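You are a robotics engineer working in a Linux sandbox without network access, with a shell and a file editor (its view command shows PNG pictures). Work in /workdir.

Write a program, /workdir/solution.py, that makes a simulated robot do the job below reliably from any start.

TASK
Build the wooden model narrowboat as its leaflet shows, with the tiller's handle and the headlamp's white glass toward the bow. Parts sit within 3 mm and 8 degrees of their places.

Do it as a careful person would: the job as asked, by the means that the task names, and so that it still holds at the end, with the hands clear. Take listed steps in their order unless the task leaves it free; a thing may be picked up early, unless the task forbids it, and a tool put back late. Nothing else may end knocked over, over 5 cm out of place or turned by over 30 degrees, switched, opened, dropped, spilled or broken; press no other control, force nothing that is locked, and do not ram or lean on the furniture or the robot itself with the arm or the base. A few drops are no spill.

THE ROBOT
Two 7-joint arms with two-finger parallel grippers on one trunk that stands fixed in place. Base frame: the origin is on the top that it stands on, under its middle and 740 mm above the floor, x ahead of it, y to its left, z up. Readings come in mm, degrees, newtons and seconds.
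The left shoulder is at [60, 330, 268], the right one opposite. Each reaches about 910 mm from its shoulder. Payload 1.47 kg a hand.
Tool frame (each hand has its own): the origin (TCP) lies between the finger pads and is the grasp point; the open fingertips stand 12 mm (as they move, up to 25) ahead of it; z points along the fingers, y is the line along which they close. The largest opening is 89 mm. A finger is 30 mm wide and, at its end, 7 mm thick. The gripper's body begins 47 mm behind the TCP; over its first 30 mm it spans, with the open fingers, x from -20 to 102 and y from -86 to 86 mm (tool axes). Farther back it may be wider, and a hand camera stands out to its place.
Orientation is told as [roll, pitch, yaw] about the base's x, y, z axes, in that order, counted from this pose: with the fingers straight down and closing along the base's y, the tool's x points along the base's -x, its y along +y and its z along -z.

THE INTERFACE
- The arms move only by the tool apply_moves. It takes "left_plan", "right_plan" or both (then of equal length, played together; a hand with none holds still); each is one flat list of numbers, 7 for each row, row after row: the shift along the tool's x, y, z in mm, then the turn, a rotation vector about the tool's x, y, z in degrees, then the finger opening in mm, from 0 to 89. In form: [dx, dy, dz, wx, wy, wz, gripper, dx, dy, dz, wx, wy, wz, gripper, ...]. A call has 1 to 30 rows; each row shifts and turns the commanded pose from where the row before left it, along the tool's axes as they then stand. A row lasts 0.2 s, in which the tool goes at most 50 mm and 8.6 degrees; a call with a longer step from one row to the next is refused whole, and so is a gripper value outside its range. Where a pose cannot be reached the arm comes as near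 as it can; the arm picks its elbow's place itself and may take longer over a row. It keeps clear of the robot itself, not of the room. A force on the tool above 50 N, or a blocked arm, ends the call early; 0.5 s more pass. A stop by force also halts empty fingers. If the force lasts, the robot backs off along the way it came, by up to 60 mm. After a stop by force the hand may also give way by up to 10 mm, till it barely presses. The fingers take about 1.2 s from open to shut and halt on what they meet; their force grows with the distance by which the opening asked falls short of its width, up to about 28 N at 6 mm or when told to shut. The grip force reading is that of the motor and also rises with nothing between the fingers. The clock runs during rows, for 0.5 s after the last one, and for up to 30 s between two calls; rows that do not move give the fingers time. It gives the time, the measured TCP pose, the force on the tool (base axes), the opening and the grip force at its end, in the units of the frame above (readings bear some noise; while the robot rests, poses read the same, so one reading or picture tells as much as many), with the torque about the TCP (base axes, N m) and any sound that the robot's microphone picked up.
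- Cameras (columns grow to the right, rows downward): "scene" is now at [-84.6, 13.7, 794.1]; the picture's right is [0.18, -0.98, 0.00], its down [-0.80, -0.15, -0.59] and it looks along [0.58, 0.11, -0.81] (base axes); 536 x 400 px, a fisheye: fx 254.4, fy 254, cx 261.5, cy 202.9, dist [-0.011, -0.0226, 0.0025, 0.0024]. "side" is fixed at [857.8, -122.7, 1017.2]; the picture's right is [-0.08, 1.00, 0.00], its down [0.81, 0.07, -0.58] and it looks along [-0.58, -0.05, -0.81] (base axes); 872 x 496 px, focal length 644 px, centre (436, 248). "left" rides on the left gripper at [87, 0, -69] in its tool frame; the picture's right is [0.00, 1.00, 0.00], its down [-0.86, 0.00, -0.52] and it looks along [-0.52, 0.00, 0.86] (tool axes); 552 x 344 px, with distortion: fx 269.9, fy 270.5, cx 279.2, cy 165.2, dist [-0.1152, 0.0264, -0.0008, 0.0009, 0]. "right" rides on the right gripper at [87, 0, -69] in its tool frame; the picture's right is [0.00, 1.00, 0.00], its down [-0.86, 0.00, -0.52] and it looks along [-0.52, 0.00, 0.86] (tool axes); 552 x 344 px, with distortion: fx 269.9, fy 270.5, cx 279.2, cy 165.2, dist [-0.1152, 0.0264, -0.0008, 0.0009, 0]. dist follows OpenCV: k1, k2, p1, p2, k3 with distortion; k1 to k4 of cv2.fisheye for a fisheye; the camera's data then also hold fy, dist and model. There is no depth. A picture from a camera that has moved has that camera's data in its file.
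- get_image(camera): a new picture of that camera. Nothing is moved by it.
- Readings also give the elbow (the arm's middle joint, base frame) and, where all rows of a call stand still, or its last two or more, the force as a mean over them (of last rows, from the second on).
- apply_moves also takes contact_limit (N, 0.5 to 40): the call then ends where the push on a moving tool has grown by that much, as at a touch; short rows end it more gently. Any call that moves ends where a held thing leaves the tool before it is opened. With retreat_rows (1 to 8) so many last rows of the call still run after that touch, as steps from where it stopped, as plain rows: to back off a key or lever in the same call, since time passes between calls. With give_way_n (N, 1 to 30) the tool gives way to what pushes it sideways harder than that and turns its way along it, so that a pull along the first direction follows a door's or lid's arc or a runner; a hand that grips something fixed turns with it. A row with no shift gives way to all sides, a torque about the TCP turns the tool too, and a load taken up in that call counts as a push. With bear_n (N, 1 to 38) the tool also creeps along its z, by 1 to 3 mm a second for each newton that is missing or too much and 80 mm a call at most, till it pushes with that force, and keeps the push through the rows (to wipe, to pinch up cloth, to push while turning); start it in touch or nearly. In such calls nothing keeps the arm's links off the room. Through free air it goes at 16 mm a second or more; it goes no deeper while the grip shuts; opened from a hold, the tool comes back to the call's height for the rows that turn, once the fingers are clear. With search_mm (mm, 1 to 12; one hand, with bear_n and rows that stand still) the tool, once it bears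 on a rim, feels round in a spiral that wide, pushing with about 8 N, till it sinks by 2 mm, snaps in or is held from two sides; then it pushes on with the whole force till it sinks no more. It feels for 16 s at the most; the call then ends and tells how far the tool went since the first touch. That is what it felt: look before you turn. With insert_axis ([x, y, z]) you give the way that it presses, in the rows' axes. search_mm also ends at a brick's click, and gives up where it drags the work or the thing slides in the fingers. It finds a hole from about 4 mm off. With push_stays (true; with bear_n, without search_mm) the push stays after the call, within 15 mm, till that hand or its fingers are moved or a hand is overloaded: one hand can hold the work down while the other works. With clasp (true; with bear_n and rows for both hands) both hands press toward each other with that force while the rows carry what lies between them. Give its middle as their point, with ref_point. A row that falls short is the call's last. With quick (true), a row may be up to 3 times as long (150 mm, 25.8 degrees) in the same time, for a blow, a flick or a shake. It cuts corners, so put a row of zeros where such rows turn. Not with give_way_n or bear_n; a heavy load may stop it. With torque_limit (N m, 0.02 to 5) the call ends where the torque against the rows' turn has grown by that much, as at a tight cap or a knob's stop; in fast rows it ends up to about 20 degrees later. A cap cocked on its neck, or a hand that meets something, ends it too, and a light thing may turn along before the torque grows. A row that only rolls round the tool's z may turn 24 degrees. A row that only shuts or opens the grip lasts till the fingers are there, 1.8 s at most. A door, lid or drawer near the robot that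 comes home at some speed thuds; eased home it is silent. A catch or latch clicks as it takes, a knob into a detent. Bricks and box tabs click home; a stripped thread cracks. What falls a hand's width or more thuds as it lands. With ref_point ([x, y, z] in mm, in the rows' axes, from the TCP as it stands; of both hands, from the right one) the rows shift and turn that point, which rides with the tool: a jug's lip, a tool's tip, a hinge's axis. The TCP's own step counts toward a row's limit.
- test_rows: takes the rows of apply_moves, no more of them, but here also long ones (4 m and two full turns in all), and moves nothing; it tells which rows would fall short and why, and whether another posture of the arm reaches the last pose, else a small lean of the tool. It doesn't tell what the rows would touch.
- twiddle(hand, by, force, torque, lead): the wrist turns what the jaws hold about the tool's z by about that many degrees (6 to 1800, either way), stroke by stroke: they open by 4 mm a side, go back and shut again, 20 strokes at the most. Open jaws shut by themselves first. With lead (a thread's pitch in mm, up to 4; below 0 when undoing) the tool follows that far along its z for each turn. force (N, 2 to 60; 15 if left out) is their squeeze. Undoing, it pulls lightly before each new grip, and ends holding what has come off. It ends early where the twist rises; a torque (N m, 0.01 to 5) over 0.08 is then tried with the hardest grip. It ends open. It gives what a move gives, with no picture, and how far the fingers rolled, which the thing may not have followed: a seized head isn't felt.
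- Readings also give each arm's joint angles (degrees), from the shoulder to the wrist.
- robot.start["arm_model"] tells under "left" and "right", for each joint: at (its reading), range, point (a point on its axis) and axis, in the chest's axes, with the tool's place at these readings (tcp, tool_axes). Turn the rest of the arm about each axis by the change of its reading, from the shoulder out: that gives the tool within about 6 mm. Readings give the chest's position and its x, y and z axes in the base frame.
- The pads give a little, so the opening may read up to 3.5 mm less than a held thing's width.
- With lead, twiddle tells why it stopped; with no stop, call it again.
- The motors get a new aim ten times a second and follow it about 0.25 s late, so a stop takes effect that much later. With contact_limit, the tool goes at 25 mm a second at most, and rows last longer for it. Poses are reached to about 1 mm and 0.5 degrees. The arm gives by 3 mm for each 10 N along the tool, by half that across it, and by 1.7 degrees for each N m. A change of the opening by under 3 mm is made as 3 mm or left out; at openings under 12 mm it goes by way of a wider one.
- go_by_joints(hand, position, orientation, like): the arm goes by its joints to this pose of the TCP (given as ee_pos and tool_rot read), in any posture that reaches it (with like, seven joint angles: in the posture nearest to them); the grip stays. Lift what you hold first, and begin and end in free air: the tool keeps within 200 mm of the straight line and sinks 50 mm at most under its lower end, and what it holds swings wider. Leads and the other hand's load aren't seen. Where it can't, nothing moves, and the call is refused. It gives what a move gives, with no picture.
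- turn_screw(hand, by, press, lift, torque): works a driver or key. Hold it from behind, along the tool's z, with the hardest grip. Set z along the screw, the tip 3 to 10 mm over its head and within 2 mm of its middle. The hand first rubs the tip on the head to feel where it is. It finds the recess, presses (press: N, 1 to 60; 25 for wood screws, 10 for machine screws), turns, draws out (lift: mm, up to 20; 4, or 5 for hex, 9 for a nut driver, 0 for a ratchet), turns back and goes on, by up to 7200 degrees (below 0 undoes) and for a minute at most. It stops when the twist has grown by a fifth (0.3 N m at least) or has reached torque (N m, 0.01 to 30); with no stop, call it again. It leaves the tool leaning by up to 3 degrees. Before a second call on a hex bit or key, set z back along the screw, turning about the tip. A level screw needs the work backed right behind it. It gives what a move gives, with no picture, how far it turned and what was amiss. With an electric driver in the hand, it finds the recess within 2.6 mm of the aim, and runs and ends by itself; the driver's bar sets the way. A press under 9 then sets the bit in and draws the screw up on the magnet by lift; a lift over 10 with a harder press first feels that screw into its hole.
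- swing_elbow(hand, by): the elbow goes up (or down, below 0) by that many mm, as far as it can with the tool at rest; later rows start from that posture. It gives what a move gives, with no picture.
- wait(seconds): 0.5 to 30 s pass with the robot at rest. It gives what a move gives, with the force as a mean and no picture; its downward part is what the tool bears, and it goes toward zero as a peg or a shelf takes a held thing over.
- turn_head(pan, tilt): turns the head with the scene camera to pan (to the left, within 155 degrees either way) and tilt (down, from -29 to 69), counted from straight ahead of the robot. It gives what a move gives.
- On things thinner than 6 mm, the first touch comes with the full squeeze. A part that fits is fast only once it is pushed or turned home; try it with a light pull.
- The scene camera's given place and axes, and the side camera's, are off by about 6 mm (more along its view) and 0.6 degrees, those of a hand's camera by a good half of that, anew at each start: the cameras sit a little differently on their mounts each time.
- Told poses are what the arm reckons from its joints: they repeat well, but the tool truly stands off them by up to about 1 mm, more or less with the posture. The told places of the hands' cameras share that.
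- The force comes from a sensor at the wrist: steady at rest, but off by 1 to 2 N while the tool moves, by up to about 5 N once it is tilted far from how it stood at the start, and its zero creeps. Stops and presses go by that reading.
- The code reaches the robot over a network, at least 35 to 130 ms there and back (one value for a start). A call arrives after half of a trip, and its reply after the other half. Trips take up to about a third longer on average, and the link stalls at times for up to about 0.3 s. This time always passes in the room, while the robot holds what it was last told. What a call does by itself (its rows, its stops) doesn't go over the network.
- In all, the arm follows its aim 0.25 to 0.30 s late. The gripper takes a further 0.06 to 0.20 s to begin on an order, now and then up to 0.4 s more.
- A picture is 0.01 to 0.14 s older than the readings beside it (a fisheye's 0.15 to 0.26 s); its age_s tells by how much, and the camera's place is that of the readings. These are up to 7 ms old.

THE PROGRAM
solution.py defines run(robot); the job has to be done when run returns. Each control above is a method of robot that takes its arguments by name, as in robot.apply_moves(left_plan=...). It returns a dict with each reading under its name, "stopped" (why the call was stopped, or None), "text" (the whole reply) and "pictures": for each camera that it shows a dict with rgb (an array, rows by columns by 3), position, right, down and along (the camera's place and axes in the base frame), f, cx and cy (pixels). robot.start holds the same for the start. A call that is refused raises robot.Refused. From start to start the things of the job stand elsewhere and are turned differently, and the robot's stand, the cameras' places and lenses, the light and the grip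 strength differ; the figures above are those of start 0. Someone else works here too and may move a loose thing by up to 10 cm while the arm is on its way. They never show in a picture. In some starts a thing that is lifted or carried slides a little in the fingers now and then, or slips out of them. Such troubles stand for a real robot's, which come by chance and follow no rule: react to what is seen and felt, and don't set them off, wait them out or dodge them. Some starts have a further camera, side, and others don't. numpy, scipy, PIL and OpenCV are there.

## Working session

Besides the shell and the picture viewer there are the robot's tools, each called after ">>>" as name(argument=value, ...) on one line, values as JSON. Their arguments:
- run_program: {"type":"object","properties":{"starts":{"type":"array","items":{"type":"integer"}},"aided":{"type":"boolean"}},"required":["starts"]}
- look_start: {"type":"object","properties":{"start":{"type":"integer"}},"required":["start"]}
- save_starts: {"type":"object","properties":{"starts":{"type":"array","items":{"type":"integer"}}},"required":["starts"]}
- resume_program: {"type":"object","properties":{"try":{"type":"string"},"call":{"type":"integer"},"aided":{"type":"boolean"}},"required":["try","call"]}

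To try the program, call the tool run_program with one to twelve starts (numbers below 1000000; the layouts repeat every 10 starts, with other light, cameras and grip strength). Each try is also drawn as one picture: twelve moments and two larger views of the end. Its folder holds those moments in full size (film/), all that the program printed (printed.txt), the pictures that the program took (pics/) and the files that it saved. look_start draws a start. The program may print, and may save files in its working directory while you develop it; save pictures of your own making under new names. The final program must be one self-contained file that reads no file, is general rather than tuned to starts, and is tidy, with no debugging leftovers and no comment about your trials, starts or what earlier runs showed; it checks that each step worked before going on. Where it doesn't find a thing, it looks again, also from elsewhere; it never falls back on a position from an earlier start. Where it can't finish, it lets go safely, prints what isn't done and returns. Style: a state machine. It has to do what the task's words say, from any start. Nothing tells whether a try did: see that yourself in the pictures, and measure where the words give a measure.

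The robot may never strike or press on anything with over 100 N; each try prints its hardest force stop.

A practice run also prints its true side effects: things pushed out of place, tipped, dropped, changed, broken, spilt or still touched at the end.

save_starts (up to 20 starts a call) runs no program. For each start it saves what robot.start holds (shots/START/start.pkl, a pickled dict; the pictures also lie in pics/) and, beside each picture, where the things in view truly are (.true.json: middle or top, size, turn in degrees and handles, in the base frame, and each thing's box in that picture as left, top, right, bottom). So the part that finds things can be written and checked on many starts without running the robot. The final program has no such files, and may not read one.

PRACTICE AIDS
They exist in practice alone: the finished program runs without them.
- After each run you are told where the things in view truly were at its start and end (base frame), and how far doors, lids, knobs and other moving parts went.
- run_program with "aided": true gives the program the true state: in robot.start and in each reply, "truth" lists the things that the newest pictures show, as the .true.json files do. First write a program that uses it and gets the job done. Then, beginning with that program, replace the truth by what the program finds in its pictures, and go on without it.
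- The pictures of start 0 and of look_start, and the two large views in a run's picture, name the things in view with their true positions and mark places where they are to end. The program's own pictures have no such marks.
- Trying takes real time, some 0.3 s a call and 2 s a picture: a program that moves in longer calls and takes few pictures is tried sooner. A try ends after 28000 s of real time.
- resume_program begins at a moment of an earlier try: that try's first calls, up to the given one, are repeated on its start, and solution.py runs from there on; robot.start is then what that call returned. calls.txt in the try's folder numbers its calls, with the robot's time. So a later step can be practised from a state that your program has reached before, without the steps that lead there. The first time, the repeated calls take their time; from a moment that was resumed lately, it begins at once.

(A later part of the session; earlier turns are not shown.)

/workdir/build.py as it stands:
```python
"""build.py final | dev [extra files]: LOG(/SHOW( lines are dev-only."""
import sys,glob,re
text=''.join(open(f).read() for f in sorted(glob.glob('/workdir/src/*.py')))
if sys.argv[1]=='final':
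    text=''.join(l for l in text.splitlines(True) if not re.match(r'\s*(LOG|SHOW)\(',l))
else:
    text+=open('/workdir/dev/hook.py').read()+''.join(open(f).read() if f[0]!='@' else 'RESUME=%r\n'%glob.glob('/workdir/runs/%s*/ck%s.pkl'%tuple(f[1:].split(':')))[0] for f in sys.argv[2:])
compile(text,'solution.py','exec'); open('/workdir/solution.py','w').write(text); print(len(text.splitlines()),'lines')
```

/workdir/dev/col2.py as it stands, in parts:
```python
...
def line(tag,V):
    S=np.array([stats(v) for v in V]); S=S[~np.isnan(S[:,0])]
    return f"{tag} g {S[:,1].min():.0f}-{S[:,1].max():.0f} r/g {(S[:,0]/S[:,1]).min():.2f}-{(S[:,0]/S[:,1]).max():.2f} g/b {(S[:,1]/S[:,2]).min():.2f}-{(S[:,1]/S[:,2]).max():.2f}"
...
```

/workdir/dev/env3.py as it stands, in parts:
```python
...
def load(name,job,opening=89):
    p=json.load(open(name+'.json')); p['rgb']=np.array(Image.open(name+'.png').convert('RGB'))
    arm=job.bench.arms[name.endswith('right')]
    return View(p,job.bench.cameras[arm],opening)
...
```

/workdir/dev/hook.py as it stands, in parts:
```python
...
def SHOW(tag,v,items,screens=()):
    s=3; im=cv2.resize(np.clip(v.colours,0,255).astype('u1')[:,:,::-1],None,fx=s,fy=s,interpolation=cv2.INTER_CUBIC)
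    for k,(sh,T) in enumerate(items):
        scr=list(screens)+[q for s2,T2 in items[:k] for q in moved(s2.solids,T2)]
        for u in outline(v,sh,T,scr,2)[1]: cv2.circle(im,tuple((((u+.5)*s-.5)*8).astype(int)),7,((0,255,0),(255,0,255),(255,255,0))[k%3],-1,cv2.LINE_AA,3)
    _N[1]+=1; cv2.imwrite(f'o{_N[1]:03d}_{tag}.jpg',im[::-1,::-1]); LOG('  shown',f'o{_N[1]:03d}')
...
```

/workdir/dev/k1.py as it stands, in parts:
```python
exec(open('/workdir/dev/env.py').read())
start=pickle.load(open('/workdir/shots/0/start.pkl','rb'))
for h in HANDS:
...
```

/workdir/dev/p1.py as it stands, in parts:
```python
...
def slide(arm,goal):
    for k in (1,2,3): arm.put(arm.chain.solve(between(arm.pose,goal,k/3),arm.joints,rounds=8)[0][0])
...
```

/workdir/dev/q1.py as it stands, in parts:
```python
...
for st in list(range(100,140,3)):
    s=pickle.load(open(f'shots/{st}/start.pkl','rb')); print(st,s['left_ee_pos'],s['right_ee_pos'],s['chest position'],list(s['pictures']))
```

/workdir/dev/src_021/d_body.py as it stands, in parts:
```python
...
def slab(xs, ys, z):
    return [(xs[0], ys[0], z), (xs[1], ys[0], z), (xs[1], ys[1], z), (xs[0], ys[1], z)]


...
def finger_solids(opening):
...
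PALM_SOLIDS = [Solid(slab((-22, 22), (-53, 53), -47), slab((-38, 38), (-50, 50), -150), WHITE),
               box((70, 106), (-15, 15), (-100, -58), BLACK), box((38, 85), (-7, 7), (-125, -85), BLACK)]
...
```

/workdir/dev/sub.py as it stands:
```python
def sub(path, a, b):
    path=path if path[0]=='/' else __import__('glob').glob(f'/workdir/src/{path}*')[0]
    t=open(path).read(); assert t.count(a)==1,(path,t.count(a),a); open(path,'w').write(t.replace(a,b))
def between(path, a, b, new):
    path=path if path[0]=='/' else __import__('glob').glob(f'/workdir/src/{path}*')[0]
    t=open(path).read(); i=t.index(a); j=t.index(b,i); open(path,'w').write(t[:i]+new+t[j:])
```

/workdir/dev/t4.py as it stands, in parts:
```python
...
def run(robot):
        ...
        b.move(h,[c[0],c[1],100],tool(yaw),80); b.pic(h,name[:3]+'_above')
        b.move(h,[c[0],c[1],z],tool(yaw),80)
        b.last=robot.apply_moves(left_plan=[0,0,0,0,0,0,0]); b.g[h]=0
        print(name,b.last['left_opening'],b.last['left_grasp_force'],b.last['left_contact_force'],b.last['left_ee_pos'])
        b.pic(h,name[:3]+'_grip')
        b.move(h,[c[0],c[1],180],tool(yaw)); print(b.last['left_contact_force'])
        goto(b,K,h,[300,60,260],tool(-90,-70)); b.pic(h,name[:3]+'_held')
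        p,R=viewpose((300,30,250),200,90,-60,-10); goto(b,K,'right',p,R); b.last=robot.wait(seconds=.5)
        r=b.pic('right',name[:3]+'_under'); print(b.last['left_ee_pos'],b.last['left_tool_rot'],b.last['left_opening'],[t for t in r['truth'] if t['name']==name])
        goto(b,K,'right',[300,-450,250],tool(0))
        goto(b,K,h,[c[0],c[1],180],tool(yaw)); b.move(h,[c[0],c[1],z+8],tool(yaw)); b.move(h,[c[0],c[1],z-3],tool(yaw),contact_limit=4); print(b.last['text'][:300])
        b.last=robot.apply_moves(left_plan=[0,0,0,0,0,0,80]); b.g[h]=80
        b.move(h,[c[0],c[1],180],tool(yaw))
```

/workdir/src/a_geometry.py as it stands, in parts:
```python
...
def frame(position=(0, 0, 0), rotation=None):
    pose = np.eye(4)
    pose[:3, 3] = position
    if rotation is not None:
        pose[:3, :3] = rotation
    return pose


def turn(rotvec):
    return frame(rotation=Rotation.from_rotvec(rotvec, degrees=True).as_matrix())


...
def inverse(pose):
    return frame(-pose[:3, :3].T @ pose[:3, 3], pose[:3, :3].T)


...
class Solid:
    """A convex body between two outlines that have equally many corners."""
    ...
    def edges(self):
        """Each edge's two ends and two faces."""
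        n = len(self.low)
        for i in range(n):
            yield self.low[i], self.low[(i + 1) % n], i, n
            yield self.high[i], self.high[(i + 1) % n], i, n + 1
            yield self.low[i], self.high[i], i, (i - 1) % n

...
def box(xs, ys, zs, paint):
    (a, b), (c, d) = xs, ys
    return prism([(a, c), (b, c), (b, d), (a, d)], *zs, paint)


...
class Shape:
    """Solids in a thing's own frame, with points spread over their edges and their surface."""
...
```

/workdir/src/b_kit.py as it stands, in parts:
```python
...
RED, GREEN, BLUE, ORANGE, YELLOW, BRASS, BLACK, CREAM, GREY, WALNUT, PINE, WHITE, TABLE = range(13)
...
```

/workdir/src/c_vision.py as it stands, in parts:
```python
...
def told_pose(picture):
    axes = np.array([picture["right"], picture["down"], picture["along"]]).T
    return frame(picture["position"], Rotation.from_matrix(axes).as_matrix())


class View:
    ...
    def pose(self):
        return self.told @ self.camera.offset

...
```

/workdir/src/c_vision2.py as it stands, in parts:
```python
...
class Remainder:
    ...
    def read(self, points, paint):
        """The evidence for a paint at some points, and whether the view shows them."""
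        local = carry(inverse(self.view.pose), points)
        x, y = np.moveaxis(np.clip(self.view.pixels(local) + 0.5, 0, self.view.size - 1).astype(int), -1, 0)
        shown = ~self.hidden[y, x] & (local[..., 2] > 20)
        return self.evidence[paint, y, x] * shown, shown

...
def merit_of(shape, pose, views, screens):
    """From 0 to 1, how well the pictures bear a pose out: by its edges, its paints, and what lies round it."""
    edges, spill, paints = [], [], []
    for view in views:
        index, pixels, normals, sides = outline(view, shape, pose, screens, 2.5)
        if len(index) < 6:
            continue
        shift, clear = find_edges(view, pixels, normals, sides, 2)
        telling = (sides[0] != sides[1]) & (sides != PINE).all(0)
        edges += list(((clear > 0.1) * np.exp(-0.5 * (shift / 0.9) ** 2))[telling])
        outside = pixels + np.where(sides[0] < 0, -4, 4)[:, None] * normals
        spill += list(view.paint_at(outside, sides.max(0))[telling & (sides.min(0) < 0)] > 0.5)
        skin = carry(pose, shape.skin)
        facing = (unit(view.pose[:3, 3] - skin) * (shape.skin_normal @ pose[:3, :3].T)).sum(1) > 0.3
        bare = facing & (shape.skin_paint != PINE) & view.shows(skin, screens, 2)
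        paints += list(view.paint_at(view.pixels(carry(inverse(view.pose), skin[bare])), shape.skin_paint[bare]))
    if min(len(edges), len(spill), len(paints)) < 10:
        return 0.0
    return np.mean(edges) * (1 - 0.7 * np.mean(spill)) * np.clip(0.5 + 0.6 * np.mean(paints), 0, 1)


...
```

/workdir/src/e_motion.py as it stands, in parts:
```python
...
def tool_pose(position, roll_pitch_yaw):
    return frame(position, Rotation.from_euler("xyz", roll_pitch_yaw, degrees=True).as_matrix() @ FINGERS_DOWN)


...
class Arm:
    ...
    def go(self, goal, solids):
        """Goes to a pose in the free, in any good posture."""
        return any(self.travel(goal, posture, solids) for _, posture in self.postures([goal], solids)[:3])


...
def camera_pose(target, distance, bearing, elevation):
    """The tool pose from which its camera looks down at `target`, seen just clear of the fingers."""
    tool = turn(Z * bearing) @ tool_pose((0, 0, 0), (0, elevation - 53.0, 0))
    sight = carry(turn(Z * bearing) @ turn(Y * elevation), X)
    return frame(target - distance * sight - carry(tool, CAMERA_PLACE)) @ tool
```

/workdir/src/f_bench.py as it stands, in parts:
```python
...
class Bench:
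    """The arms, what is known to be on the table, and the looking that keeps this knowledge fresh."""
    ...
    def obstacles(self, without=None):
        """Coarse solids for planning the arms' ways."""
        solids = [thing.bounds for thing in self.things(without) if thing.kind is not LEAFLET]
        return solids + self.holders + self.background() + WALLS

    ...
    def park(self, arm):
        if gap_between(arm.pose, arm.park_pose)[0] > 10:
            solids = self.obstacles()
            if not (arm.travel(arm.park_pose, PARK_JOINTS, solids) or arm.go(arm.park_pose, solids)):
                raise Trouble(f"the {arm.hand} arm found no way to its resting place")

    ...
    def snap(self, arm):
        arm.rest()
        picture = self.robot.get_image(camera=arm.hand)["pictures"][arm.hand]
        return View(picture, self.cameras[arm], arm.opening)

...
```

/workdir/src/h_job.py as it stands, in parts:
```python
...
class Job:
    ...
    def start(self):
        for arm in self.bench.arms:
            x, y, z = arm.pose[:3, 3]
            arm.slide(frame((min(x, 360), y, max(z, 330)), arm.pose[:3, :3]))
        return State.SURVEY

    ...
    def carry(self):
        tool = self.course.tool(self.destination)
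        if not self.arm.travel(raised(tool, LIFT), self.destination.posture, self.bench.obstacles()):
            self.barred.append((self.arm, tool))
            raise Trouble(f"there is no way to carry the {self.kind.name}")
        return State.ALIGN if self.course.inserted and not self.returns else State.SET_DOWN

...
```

```bash
cd /workdir && cat dev/env3.py dev/p4.py dev/p1.py dev/pp.sh dev/rp.py
```

```text
exec(open('/workdir/dev/env.py').read())
import json,types,re
from PIL import Image
class Rb:
    Refused=Exception
def ck(run,n=None):
    d=glob.glob(f'/workdir/runs/{run}*')[0]
    if n is None: n=min(int(re.findall(r'ck(\d+)',f)[0]) for f in glob.glob(d+'/ck*.pkl'))
    K={k.name:k for k in PARTS+FIXTURES}
    class U(pickle.Unpickler):
        def persistent_load(s,p): return Rb() if p[0]=='robot' else K[p[1]] if p[0]=='kind' else State[p[1]] if p[0]=='state' else globals()[p[1]]
    return U(open(f'{d}/ck{n}.pkl','rb')).load()[0]
def LOG(*a): pass
SHOW=LOG
def picnames(run):
    return sorted((f[:-4] for f in glob.glob(f'/workdir/runs/{run}*/pics/*.png') if re.search(r'_(left|right).png',f) and '/000_' not in f and os.path.exists(f[:-4]+'.json')),key=lambda n:int(os.path.basename(n).split("_")[0]))
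def load(name,job,opening=89):
    p=json.load(open(name+'.json')); p['rgb']=np.array(Image.open(name+'.png').convert('RGB'))
    arm=job.bench.arms[name.endswith('right')]
    return View(p,job.bench.cameras[arm],opening)
def truth(layout):
    T=[]
    for f in glob.glob(f'/workdir/shots/{layout}/pics/*.true.json')+glob.glob(f'/workdir/shots/{10+layout}/pics/*.true.json'):
        for t in json.load(open(f))['things']:
            t.pop('box',None)
            if t not in T: T.append(t)
    return T
def before(run,c,n):
    d=glob.glob(f'/workdir/runs/{run}*')[0]; c-=sum(1 for l in open(d+'/log.txt') if 'REFUSED' in l and int(l.split()[1][1:])<=c)
    k=sum(1 for l in open(d+'/calls.txt') if 'get_image' in l and int(l.split()[0])<=c)
    return picnames(run)[max(k-n,0):k]
def ckat(run,c):
    d=glob.glob(f'/workdir/runs/{run}*')[0]; ns=sorted(int(re.findall(r'ck(\d+)',f)[0]) for f in glob.glob(d+'/ck*.pkl'))
    return ck(run,max([n for n in ns if n<=c] or ns[:1]))
def show(V,things,pad=45,scale=4):
    ims=[]
    for v in V:
        im=draw(v,[(t.kind.shape,t.pose) for t in things],scale,False)[::-1,::-1]; c=v.pixels(carry(inverse(v.pose),things[0].centre)); a=np.clip(c-pad,0,v.size-2*pad).astype(int)*scale
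        ims.append(im[a[1]:a[1]+2*pad*scale,a[0]:a[0]+2*pad*scale][::-1,::-1])
    return np.hstack(ims)
"""offline chains from each rest: p4.py LAYOUT KINDS [x,y]"""
import sys; A=sys.argv[1:]; sys.argv=sys.argv[:1]; __name__='x'
exec(open('/workdir/dev/p1.py').read())
for st in map(int,A[0].split(',')):
  for step,(kind,x,z) in enumerate(STEPS):
    if kind.name[:3] not in A[1].split(',') or (step==7): continue
    for i,rest in enumerate(kind.stands):
        if os.environ.get('REST') and str(i) not in os.environ['REST']: continue
        rng=np.random.default_rng(st+i); B=world(10+st,rng); attach(B); out=[]
        for s in range(step+1): B.loose.remove(t0:=next(t for t in B.loose if t.kind is STEPS[s][0]))
        B.seated=set(range(step)); B.place_boat(B.hull.pose)
        for _ in range(300):
            xy=np.array([*map(float,A[2].split(','))]) if len(A)>2 else t0.centre[:2]+rng.normal(0,20+_,2)
            P=flat(*xy,rng.uniform(0,360))@frame(-carry(rest,kind.shape.centre)*[1,1,0])@rest
            if clearance(B.obstacles()+TRUNK,carry(P,kind.shape.edge),table=-np.inf).min()>8: break
        th=Thing(kind,P); B.loose.append(th)
        for k in range(7):
            r,txt=do(B,th,step); out.append(txt)
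            if r in (None,True): break
            th=r
        print(st,'|'.join(out),flush=True)
"""offline planning: p1.py SEED LAYOUTS... (env JIG=mm moves parts at random, ONLY=kind)"""
exec(open('/workdir/dev/env2.py').read())
def LOG(*a):
    if os.environ.get('V'): print('   LOG',*a)
SHOW=LOG
class Refused(Exception): pass
def attach(B):
    B.robot.Refused=Refused; B.legs=0
    def put(arm,j):
        T=arm.chain.forward(j)[0][0]; r=arm.readings; h=arm.hand
        r[h+'_joint angles']=np.array(j); r[h+'_ee_pos']=T[:3,3]; r[h+'_tool_rot']=Rotation.from_matrix(T[:3,:3]@FINGERS_DOWN).as_euler('xyz',degrees=True); arm.aim=T
    def leg(arm,goal,posture): B.legs+=1; B.top=max(B.top,goal[2,3]); put(arm,posture)
    for a in B.arms:
        a._leg=lambda g,p,a=a: leg(a,g,p); a.put=lambda j,a=a: put(a,j)
        a.put(a.chain.solve(a.park_pose,PARK_JOINTS)[0][0])
def slide(arm,goal):
    for k in (1,2,3): arm.put(arm.chain.solve(between(arm.pose,goal,k/3),arm.joints,rounds=8)[0][0])
def do(B,th,step):
    kind=th.kind; t0=time.time(); p=Planner(B,th,B.seat(step),[]).plan(); tp=time.time()-t0
    if not p: return None,f"{kind.name[:4]} NONE{th.centre[:2].round().astype(int)}^{angle_between(th.pose[:3,2],Z):.0f} {tp:.0f}s"
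    a=p.arm; txt=f"{kind.name[:4]}{'^%.0f'%angle_between(th.pose[:3,2],Z) if os.environ.get('DROP') else ''} {a.hand[0]}{p.cost:.0f} {angle_between((p.take.pose@p.hold.tool)[:3,2],-Z):.0f}/{angle_between((p.leave.pose@p.hold.tool)[:3,2],-Z):.0f}"+('' if p.inserted else f' DET{"R"*p.hold.pinch.rough}{p.leave.pose[:2,3].round().astype(int)}')
    B.top=0
    try: B.use(a)
    except Trouble: txt+=' NOPARK'; a.mate.put(PARK_JOINTS); B.active=a
    a.readings[a.hand+'_opening']=p.take.opening; tool=p.take.pose@p.hold.tool
    if not a.travel(frame(p.take.way*STAND_OFF)@tool,p.take.posture,B.obstacles()): txt+=' NOAPPROACH'; a.put(p.take.posture)
    slide(a,tool); B.loose.remove(th); a.readings[a.hand+'_opening']=p.hold.pinch.width; a.load=carry(inverse(p.hold.tool),kind.shape.edge[::4]); slide(a,raised(tool,LIFT))
    B.legs=0; B.top=0; tool=p.leave.pose@p.hold.tool
    if not a.travel(raised(tool,LIFT),p.leave.posture,B.obstacles()): txt+=' NOCARRY'; a.put(p.leave.posture)
    if B.legs>5 or B.top>260: txt+=f' L{B.legs}z{B.top:.0f}'
    slide(a,tool); a.load=np.zeros((0,3)); a.readings[a.hand+'_opening']=p.leave.opening; slide(a,frame(p.leave.way*STAND_OFF)@tool)
    if time.time()-t0>4: txt+=f' {tp:.0f}+{time.time()-t0-tp:.0f}s'
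    if difference(kind,p.leave.pose,B.seat(step))[1]>5 and p.inserted: txt+=' ASKEW'
    elif p.inserted: B.seated.add(step); B.place_boat(B.hull.pose); return True,txt
    P=p.leave.pose
    if np.linalg.norm(off_rest(kind,P))>9:
        t=min(kind.topples,key=lambda t:abs(t.before[2]+P[2,2])); P=kind.grounded(nudge(P,np.r_[0,0,0,rotvec_of(swing(P[:3,:3]@(-Z if kind is ROOF else -X),-Z))],kind.shape.centre)); txt+='T'
    th=Thing(kind,P); B.loose.append(th); return th,txt
def jiggle(B,th,rng,d):
    B.loose.remove(th)
    for _ in range(100):
        P=th.kind.grounded(nudge(th.pose,np.r_[rng.uniform(-d,d,2)*.7,0,0,0,rng.uniform(0,360)],th.kind.shape.centre))
        if th.kind is BOW_BOARD: P=th.kind.grounded(P@turn(Y*90))
        if os.environ.get('DROP'): r=th.kind.stands[rng.integers(len(th.kind.stands))]; P=th.kind.grounded(flat(*P[:2,3],rng.uniform(0,360))@r)
        u=Thing(th.kind,P)
        if clearance(B.obstacles()+TRUNK,carry(P,th.kind.shape.edge),table=-np.inf).min()>8 and u.centre[0]>-20: break
    else: u=th
    B.loose.append(u); return u
if __name__=='__main__':
  for st in map(int,sys.argv[2:]):
    rng=np.random.default_rng(int(sys.argv[1])*100+st); B=world(10+st,rng); attach(B); out=[]
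    for step,(kind,x,z) in enumerate(STEPS):
        th=next(t for t in B.loose if t.kind is kind)
        if os.environ.get('JIG'): th=jiggle(B,th,rng,float(os.environ['JIG']))
        for k in range(4):
            if kind.name[:3] not in os.environ.get('ONLY',kind.name): r=None; break
            r,txt=do(B,th,step); out.append(txt)
            if r in (None,True): break
            th=r
        if r is not True: B.loose.remove(th); B.seated.add(step); B.place_boat(B.hull.pose)
    print(st,'|'.join(out),flush=True)
#!/bin/bash
# pp.sh SEED : offline planning on all layouts, two processes
cd /workdir; python dev/p1.py $1 0 1 2 3 4 > /tmp/a.txt 2>&1 &
python dev/p1.py $1 5 6 7 8 9 > /tmp/b.txt 2>&1; wait; cat /tmp/a.txt /tmp/b.txt
"""rp.py RUN:CALL:KIND:X,Y ... replays an inspection"""
exec(open('/workdir/dev/env3.py').read())
rows=[]; _sh=sharpen
def sharpen(kind,pose,views,screens,tumbled=False):
    t=_sh(kind,pose,views,screens,tumbled)
    if os.environ.get('V','1')=='1': print(f'   {kind.name}{"*"*tumbled} from z{carry(pose,kind.shape.centre)[2]:.0f} t{angle_between(pose[:3,2],Z):.0f} -> {t.centre.round(1)} t{angle_between(t.pose[:3,2],Z):.0f} y{yaw_of(t.pose):.0f} m{t.merit:.2f}')
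    return t
for arg in sys.argv[1:]:
    run,c,name,xy=arg.split(':'); J=ckat(run,int(c)); B=J.bench; kind=next(k for k in PARTS if name in k.name); spot=np.array([*map(float,xy.split(',')),12])
    V=[load(n,J) for n in before(run,int(c),int(os.environ.get('N',3)))]; known=[t for t in B.things() if t.kind is not kind or np.linalg.norm(t.centre-spot)>60]
    print(arg,[(round(f,2),s.round()) for f,_,_,s in sightings(kind,[Remainder(v,known) for v in V])])
    found=identify([kind],V,known,spot); print(found and (found.centre,angle_between(found.pose[:3,2],Z),found.merit)); rows.append(show(V[-3:],[found or Thing(kind,frame(spot))],int(os.environ.get('PAD',45)),int(os.environ.get('SC',4))))
cv2.imwrite('v/a.png',np.vstack(rows))
```

```bash
cd /workdir && cat > dev/s4.py <<'E'
def run(robot):
    B=Bench(robot); L,R=B.arms
    for a in B.arms:
        x,y,z=a.pose[:3,3]; a.slide(frame((min(x,360),y,max(z,330)),a.pose[:3,:3]))
    B.park(R); solids=B.obstacles(); n=0
    for yaw in (0,90,180):
        T=turn(Z*yaw)@tool_pose((0,0,0),(0,0,0)); T[:3,3]=(250,90,200)
        if not L.go(T,solids): print('no L',yaw); continue
        if n==0:
            for el in (10,20,30):
                C=camera_pose(np.array([250,90,300.]),260,90,el)
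                if R.go(C,solids): print('cam',el); break
        n+=1
        v=B.snap(R)
        sh=Shape(PALM_SOLIDS+finger_solids(89)); SHOW('hand',v,[(sh,L.pose)]); pickle.dump((L.pose,L.joints),open(f'p{n}.pkl','wb'))
E
python build.py dev dev/s4.py
```

```text
2597 lines
```

>>> run_program(starts=[0])

```text
start 0: the program ran to its end; ended at 30 s after 18 calls; force stops 0; side effects: none; picture: runs/026_start0/film.png
truly, at the start (base frame, mm): model hull middle [210.0, -70.0, 26.0], turned -77.0 degrees; red cabin middle [381.0, 282.0, 21.0], turned 128.0 degrees; blue cabin middle [366.0, 375.0, 17.0], turned -8.0 degrees; green cabin middle [193.0, 228.0, 21.0], turned 97.0 degrees; cabin roof middle [368.0, -77.0, 21.0], turned -82.0 degrees; model chimney middle [424.0, -538.0, 7.0], turned 30.0 degrees; model water can middle [137.0, -500.0, 10.0], turned 63.0 degrees; mushroom vent middle [375.0, -241.0, 12.0], turned -156.0 degrees; mushroom vent middle [515.0, -353.0, 12.0], turned 147.0 degrees; model life ring middle [177.0, -457.0, 5.0], turned 163.0 degrees; model tiller middle [381.0, -346.0, 6.0], turned 152.0 degrees; bow board middle [257.0, -500.0, 32.0], turned -91.0 degrees; model headlamp middle [171.0, -315.0, 18.0], turned -96.0 degrees; model boat leaflet middle [535.0, -63.0, 133.0], turned -91.0 degrees; roof rest middle [368.0, -77.0, 6.0], turned -82.0 degrees; black relay middle [620.0, -370.0, 26.0], turned 0.0 degrees
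truly, at the end (base frame, mm): model hull middle [210.0, -70.0, 26.0], turned -77.0 degrees; red cabin middle [381.0, 282.0, 21.0], turned 128.0 degrees; blue cabin middle [366.0, 375.0, 17.0], turned -8.0 degrees; green cabin middle [193.0, 228.0, 21.0], turned 97.0 degrees; cabin roof middle [368.0, -77.0, 21.0], turned -82.0 degrees; model chimney middle [424.0, -538.0, 7.0], turned 30.0 degrees; model water can middle [137.0, -500.0, 10.0], turned 63.0 degrees; mushroom vent middle [375.0, -241.0, 12.0], turned -156.0 degrees; mushroom vent middle [515.0, -353.0, 12.0], turned 147.0 degrees; model life ring middle [177.0, -457.0, 5.0], turned 163.0 degrees; model tiller middle [381.0, -346.0, 6.0], turned 152.0 degrees; bow board middle [257.0, -500.0, 32.0], turned -91.0 degrees; model headlamp middle [171.0, -315.0, 18.0], turned -96.0 degrees; roof rest middle [368.0, -77.0, 6.0], turned -82.0 degrees; model boat leaflet middle [535.0, -63.0, 133.0], turned -91.0 degrees
cam 10
```

```bash
cd /workdir && ls runs/026_start0; python - <<'E'
import cv2,glob,numpy as np
ims=[cv2.imread(f)[::-1,::-1] for f in sorted(glob.glob('runs/026_start0/o0*.jpg'))]
print(ims[0].shape)
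cv2.imwrite('v/a.png',np.hstack([im[:, 480:1180] for im in ims]))
E
```

```text
calls.txt
film
film.png
log.txt
o001_hand.jpg
o002_hand.jpg
o003_hand.jpg
p1.pkl
p2.pkl
p3.pkl
pics
printed.txt
solution.py
(1032, 1656, 3)
```

View /workdir/v/a.png

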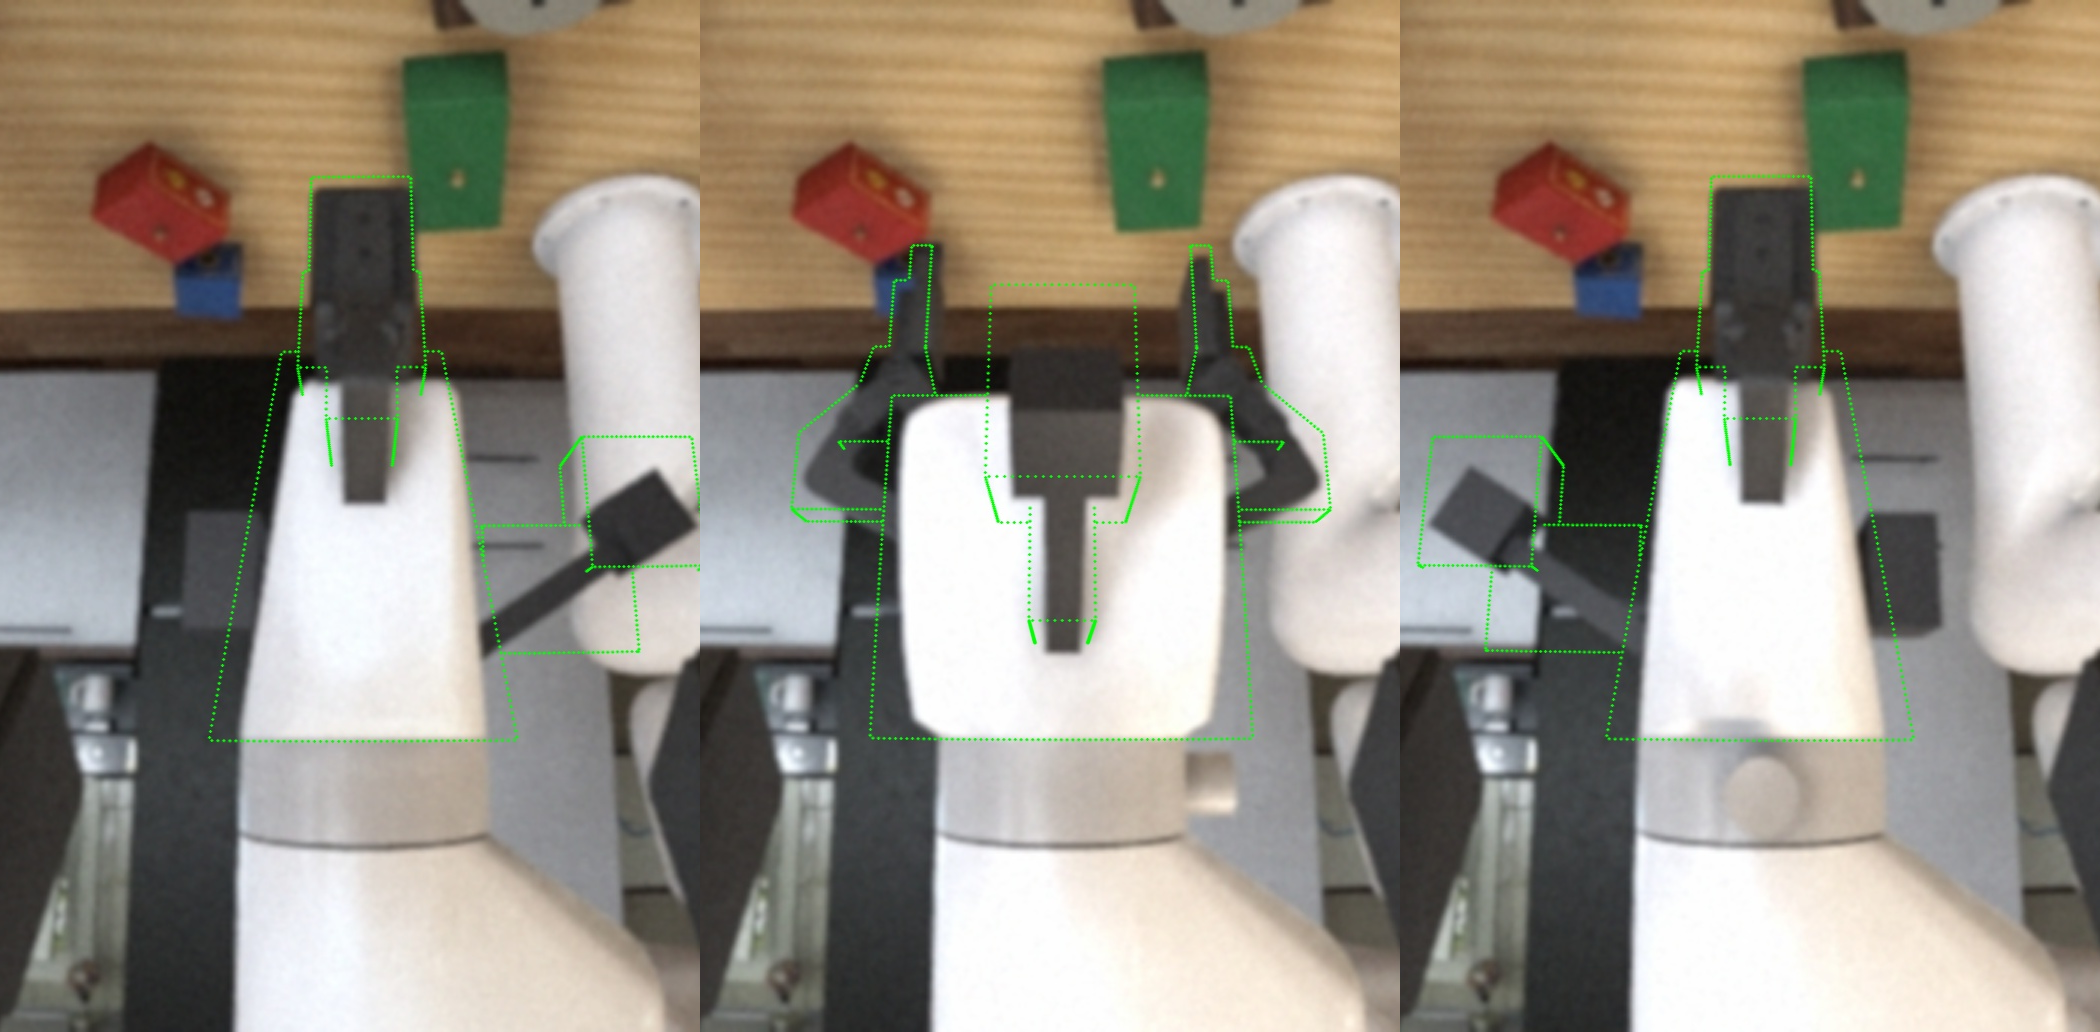

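```bash
cd /workdir && python - <<'E'
exec(open('/workdir/dev/env3.py').read())
S=pickle.load(open('shots/0/start.pkl','rb')); p=S['pictures']['side']; T=tool_pose(S['left_ee_pos'],S['left_tool_rot'])
C=told_pose(p); s=6
im=cv2.resize(p['rgb'][:,:,::-1].astype('u1'),None,fx=s,fy=s,interpolation=cv2.INTER_CUBIC)
def px(P):
    l=carry(inverse(C)@T,P); return (l[...,:2]/l[...,2:]*p['f']+[p['cx'],p['cy']]+.5)*s
for so in [box((-55,-20),(-25,25),(-118,-79),0),PALM_SOLIDS[0]]:
    for a,b,_,_ in so.edges(): cv2.line(im,tuple(px(a).astype(int)),tuple(px(b).astype(int)),(0,255,0),1)
c=px(np.array([0,0,-90.])).astype(int); cv2.imwrite('v/a.png',im[max(c[1]-400,0):c[1]+400,c[0]-400:c[0]+400])
E
```

```text
(no output)
```

View /workdir/v/a.png

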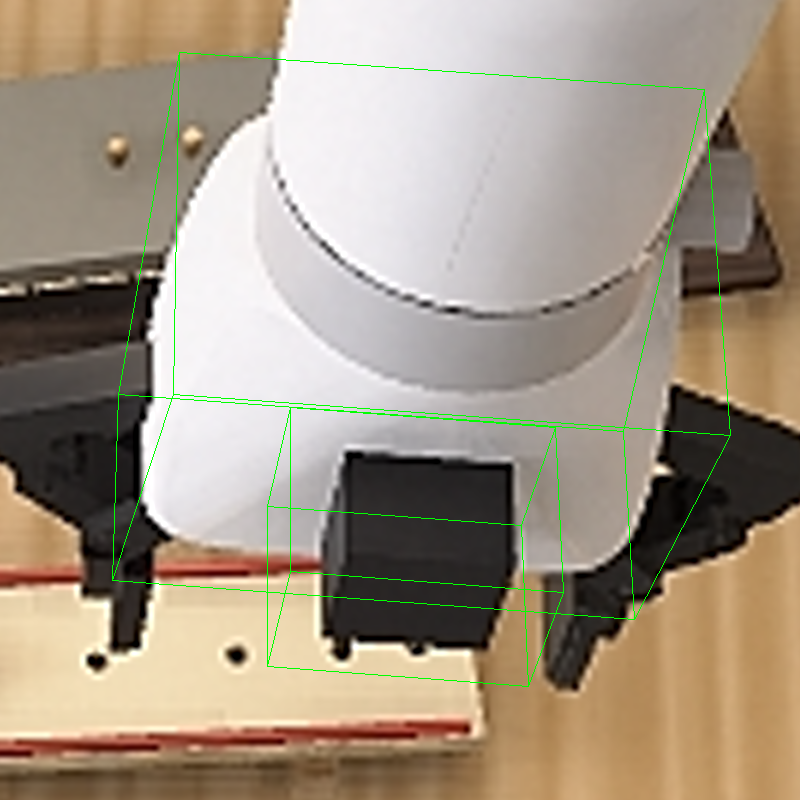

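```bash
cd /workdir && python - <<'E'
exec(open('/workdir/dev/sub.py').read())
between('d_body','PALM_SOLIDS = ','\n\n\ndef surface_points','''PALM_SOLIDS = [Solid(slab((-21, 21), (-51, 51), -47), slab((-36, 36), (-49, 49), -150), WHITE),
               box((70, 106), (-15, 15), (-100, -60), BLACK), box((38, 85), (-7, 7), (-128, -88), BLACK),
               box((-55, -28), (-17, 17), (-115, -79), BLACK)]''')
E
cat dev/env2.py | head -40; time dev/pp.sh 1
```

```text
exec(open('/workdir/dev/env.py').read())
NAME={'model hull':HULL,'red cabin':RED_CABIN,'blue cabin':BLUE_CABIN,'green cabin':GREEN_CABIN,'cabin roof':ROOF,'model chimney':CHIMNEY,'model water can':CAN,'mushroom vent':VENT,'model life ring':RING,'model tiller':TILLER,'bow board':BOW_BOARD,'model headlamp':LAMP,'model boat leaflet':LEAFLET,'peg board':PEG_BOARD}
class Rb: pass
def world(st,rng):
    start=pickle.load(open(f'/workdir/shots/{st}/start.pkl','rb')); rb=Rb(); rb.start=start; B=Bench(rb); T=[]
    for s in pickle.load(open(glob.glob(f'/workdir/runs/00[78]_start{st}/survey.pkl')[0],'rb')):
        T+=[t for t in s['truth'] if t not in T]
    for t in T:
        k=NAME.get(t['name']); c=np.array(t['centre'])
        if not k: continue
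        R=turn(Z*t['yaw'])
        if t['tilt']>60: 
            R=k.rests[1+(k is TILLER)]; R=turn(Z*(t['yaw']+(-90 if k is TILLER else 90)-np.degrees(np.arctan2(R[1,2],R[0,2]))))@R
        elif t['tilt']>10: R=R@turn(Y*t['tilt'])
        P=frame(c-R[:3,:3]@k.shape.centre,R[:3,:3]); P=k.grounded(P,t['foot_top_z'][0])
        if k is LEAFLET: P=flat(*c[:2],t['yaw']+90)@frame((-t['size'][1]/2,0,0))
        th=Thing(k,P)
        if k in FIXTURES: B.fixtures[k]=th
        else: B.note(th)
        if k is ROOF: B.holders=moved(roof_rest_solids(),flat(*c[:2],t['yaw']))
    return B
0 red  l21 0/0|blue l11 0/0|gree r27 0/0|roof r20 0/0|chim r70 15/75 11+0s|wate r124 15/15 DET[311 187] 5+1s|wate r70 15/77|vent l45 0/0 3+2s|vent r50 0/0 6+1s|life r78 30/30 10+1s|till r148 15/15 DET[ 445 -409] 8+0s|till r73 60/30 3+1s|bow  r50 15/15|head l77 15/15 L2z323 5+1s
1 red  l32 15/15|blue l20 0/0|gree l35 15/15|roof l24 0/0|chim l60 0/90 L5z280|wate l115 15/15 DET[282 406] 6+0s|wate l76 15/77|vent r46 0/0|vent r98 60/60 28+4s|life r78 15/15 8+0s|till r107 0/0 DET[ 437 -291] 10+0s|till r76 60/30|bow  r86 30/30 12+1s|head r21 0/0
2 red  l43 15/15|blue l34 30/30 L4z275|gree r24 0/0|roof r20 0/0|chim l81 0/90 L4z355 3+4s|wate l117 0/0 DET[342 246] 7+1s|wate l75 15/77 5+1s|vent l67 30/30 11+2s|vent l57 45/45 14+0s|life l63 15/15 5+0s|till r117 0/0 DET[ 488 -423] 9+0s|till l82 60/30 2+4s|bow  r54 15/15|head r34 30/30
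3 red  r31 0/0|blue l22 0/0|gree l13 0/0 L5z313|roof l23 0/0|chim l73 0/90 5+1s|wate r77 15/77 L4z283 3+1s|vent r41 0/0 L5z357 3+2s|vent r35 0/0|life l83 15/15 10+2s|till r125 15/75 4+1s ASKEW|till r20 0/0|bow  l48 15/15|head l21 0/0
4 red  l24 0/0|blue l20 0/0|gree r22 0/0|roof r20 0/0|chim r151 30/30 DET[368 337] 4+0s|chim l68 0/90|wate r77 15/77|vent r48 0/0|vent r37 0/0|life l73 15/15 5+1s|till r115 0/0 DET[ 486 -302] 11+1s|till l81 60/30 L4z272 2+4s|bow  r110 30/30 7+0s|head r22 0/0
5 red  l33 15/15|blue l21 0/0|gree l38 15/15|roof l22 0/0|chim l63 0/90 L7z407 3+3s|wate l92 15/77|vent r45 0/0 L4z286 4+1s|vent r72 45/45 10+0s|life r64 15/15 4+0s|till r104 0/0 DET[ 449 -164] 6+0s|till r72 60/30 L4z327 3+2s|bow  l40 0/0|head l19 0/0
6 red  r37 15/15|blue r18 15/15|gree r15 0/0|roof r20 0/0|chim r89 15/75 5+0s|wate r68 15/77 L3z283|vent r41 0/0|vent r64 30/30 14+0s|life r159 15/15 DETR[ 468 -419] 6+0s|life r64 0/50|till r106 0/0 DET[ 457 -323] 8+0s|till r72 60/30 L4z272|bow  r46 15/15|head r33 30/30
7 red  l27 15/15|blue l12 0/0|gree r54 30/30|roof r23 0/0|chim r132 15/15 DET[358 331] 5+1s|chim l67 0/90 3+2s|wate l92 15/77 4+1s|vent r45 0/0 L5z356 5+1s|vent l47 0/0 5+2s|life r74 15/15 10+0s|till r108 0/0 DET[ 473 -342] 8+0s|till l79 60/30 3+5s|bow  r62 15/15|head r38 15/15 2+2s
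8 red  r22 0/0 L4z271|blue l33 0/0|gree l32 15/15|roof l28 0/0|chim r136 0/0 DET[ 451 -302] 8+1s|chim r68 15/75 L4z274 5+1s|wate r73 15/77|vent r41 0/0|vent l74 45/45 16+2s|life l70 15/15 7+0s|till r168 45/45 DET[ 478 -319] 8+1s|till l87 60/30 L4z272|bow  l35 0/0|head l93 30/30 6+0s
9 red  r22 0/0|blue r27 15/15 L3z316|gree r13 0/0|roof r20 0/0|chim l93 15/75 4+2s|wate r76 15/77 3+2s|vent r42 0/0|vent r43 0/0|life r72 15/15 4+0s|till l163 45/45 DET[369 279] 11+4s|till l71 60/30|bow  r74 15/15 8+1s|head r26 15/15
real	5m47.063s
user	10m28.292s
sys	0m21.299s
```

```bash
cd /workdir && for d in runs/0{1,2}*; do [ -f $d/log.txt ] && grep -H -E "stopped.*(left the|slipp|no longer)" $d/log.txt | grep -v practice | cut -c1-170; done; ls runs | tail -32 | tr '\n' ' '
```

```text
runs/016_start31/log.txt:  228 c236   stopped go_by_joints stopped (left hand): the held thing left the tool; the commanded pose is now the measured one
runs/016_start31/log.txt:  228 c236 TROUBLE the left arm was stopped on its way: stopped (left hand): the held thing left the tool; the commanded pose is now the measured
runs/020_start51/log.txt:  289 c203   stopped apply_moves stopped in row 5 (left hand): the held thing left the tool; the commanded pose is now the measured one
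runs/020_start51/log.txt:  289 c203 TROUBLE a move of the left hand ended early: stopped in row 5 (left hand): the held thing left the tool; the commanded pose is now the
runs/020_start51/log.txt:  654 c453   stopped apply_moves stopped in row 5 (right hand): the held thing left the tool; the commanded pose is now the measured one
runs/020_start51/log.txt:  654 c453 TROUBLE a move of the right hand ended early: stopped in row 5 (right hand): the held thing left the tool; the commanded pose is now t
runs/021_start65/log.txt:  263 c228   stopped go_by_joints stopped (left hand): the held thing left the tool; the commanded pose is now the measured one
runs/021_start65/log.txt:  263 c228 TROUBLE the left arm was stopped on its way: stopped (left hand): the held thing left the tool; the commanded pose is now the measured
runs/021_start65/log.txt:  355 c309   stopped go_by_joints stopped (left hand): the held thing left the tool; the commanded pose is now the measured one
runs/021_start65/log.txt:  355 c309 TROUBLE the left arm was stopped on its way: stopped (left hand): the held thing left the tool; the commanded pose is now the measured
runs/021_start65/log.txt:  441 c375   stopped go_by_joints stopped (left hand): the held thing left the tool; the commanded pose is now the measured one
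runs/021_start65/log.txt:  441 c375 TROUBLE the left arm was stopped on its way: stopped (left hand): the held thing left the tool; the commanded pose is now the measured
runs/021_start65/log.txt:  470 c400   stopped apply_moves stopped in row 6 (left hand): the held thing left the tool; the commanded pose is now the measured one
runs/021_start65/log.txt:  470 c400 TROUBLE a move of the left hand ended early: stopped in row 6 (left hand): the held thing left the tool; the commanded pose is now the
runs/021_start65/log.txt:  770 c624   stopped go_by_joints stopped (left hand): the held thing left the tool; the commanded pose is now the measured one
runs/021_start65/log.txt:  770 c624 TROUBLE the left arm was stopped on its way: stopped (left hand): the held thing left the tool; the commanded pose is now the measured
runs/023_start77/log.txt:  927 c772   stopped apply_moves stopped in row 5 (left hand): the held thing left the tool; the commanded pose is now the measured one
runs/023_start77/log.txt:  927 c772 TROUBLE a move of the left hand ended early: stopped in row 5 (left hand): the held thing left the tool; the commanded pose is now the
runs/023_start77/log.txt: 2241 c1609   stopped apply_moves stopped in row 3 (right hand): the held thing left the tool; the commanded pose is now the measured one
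runs/023_start77/log.txt: 2241 c1609 TROUBLE a move of the right hand ended early: stopped in row 3 (right hand): the held thing left the tool; the commanded pose is now 
009_start21 009_start23 009_start25 009_start26 009_start28 010_start24 011_start24 012_start24 013_start20 014_start20 015_start20 016_start31 016_start32 019_start41 019_start42 020_start43 020_start51 020_start52 021_start60 021_start64 021_start65 021_start66 022_start67 022_start68 022_start69 023_start72 023_start77 023_start78 023_start79 024_start69 025_start69 026_start0 # NOTES (dev only)
```

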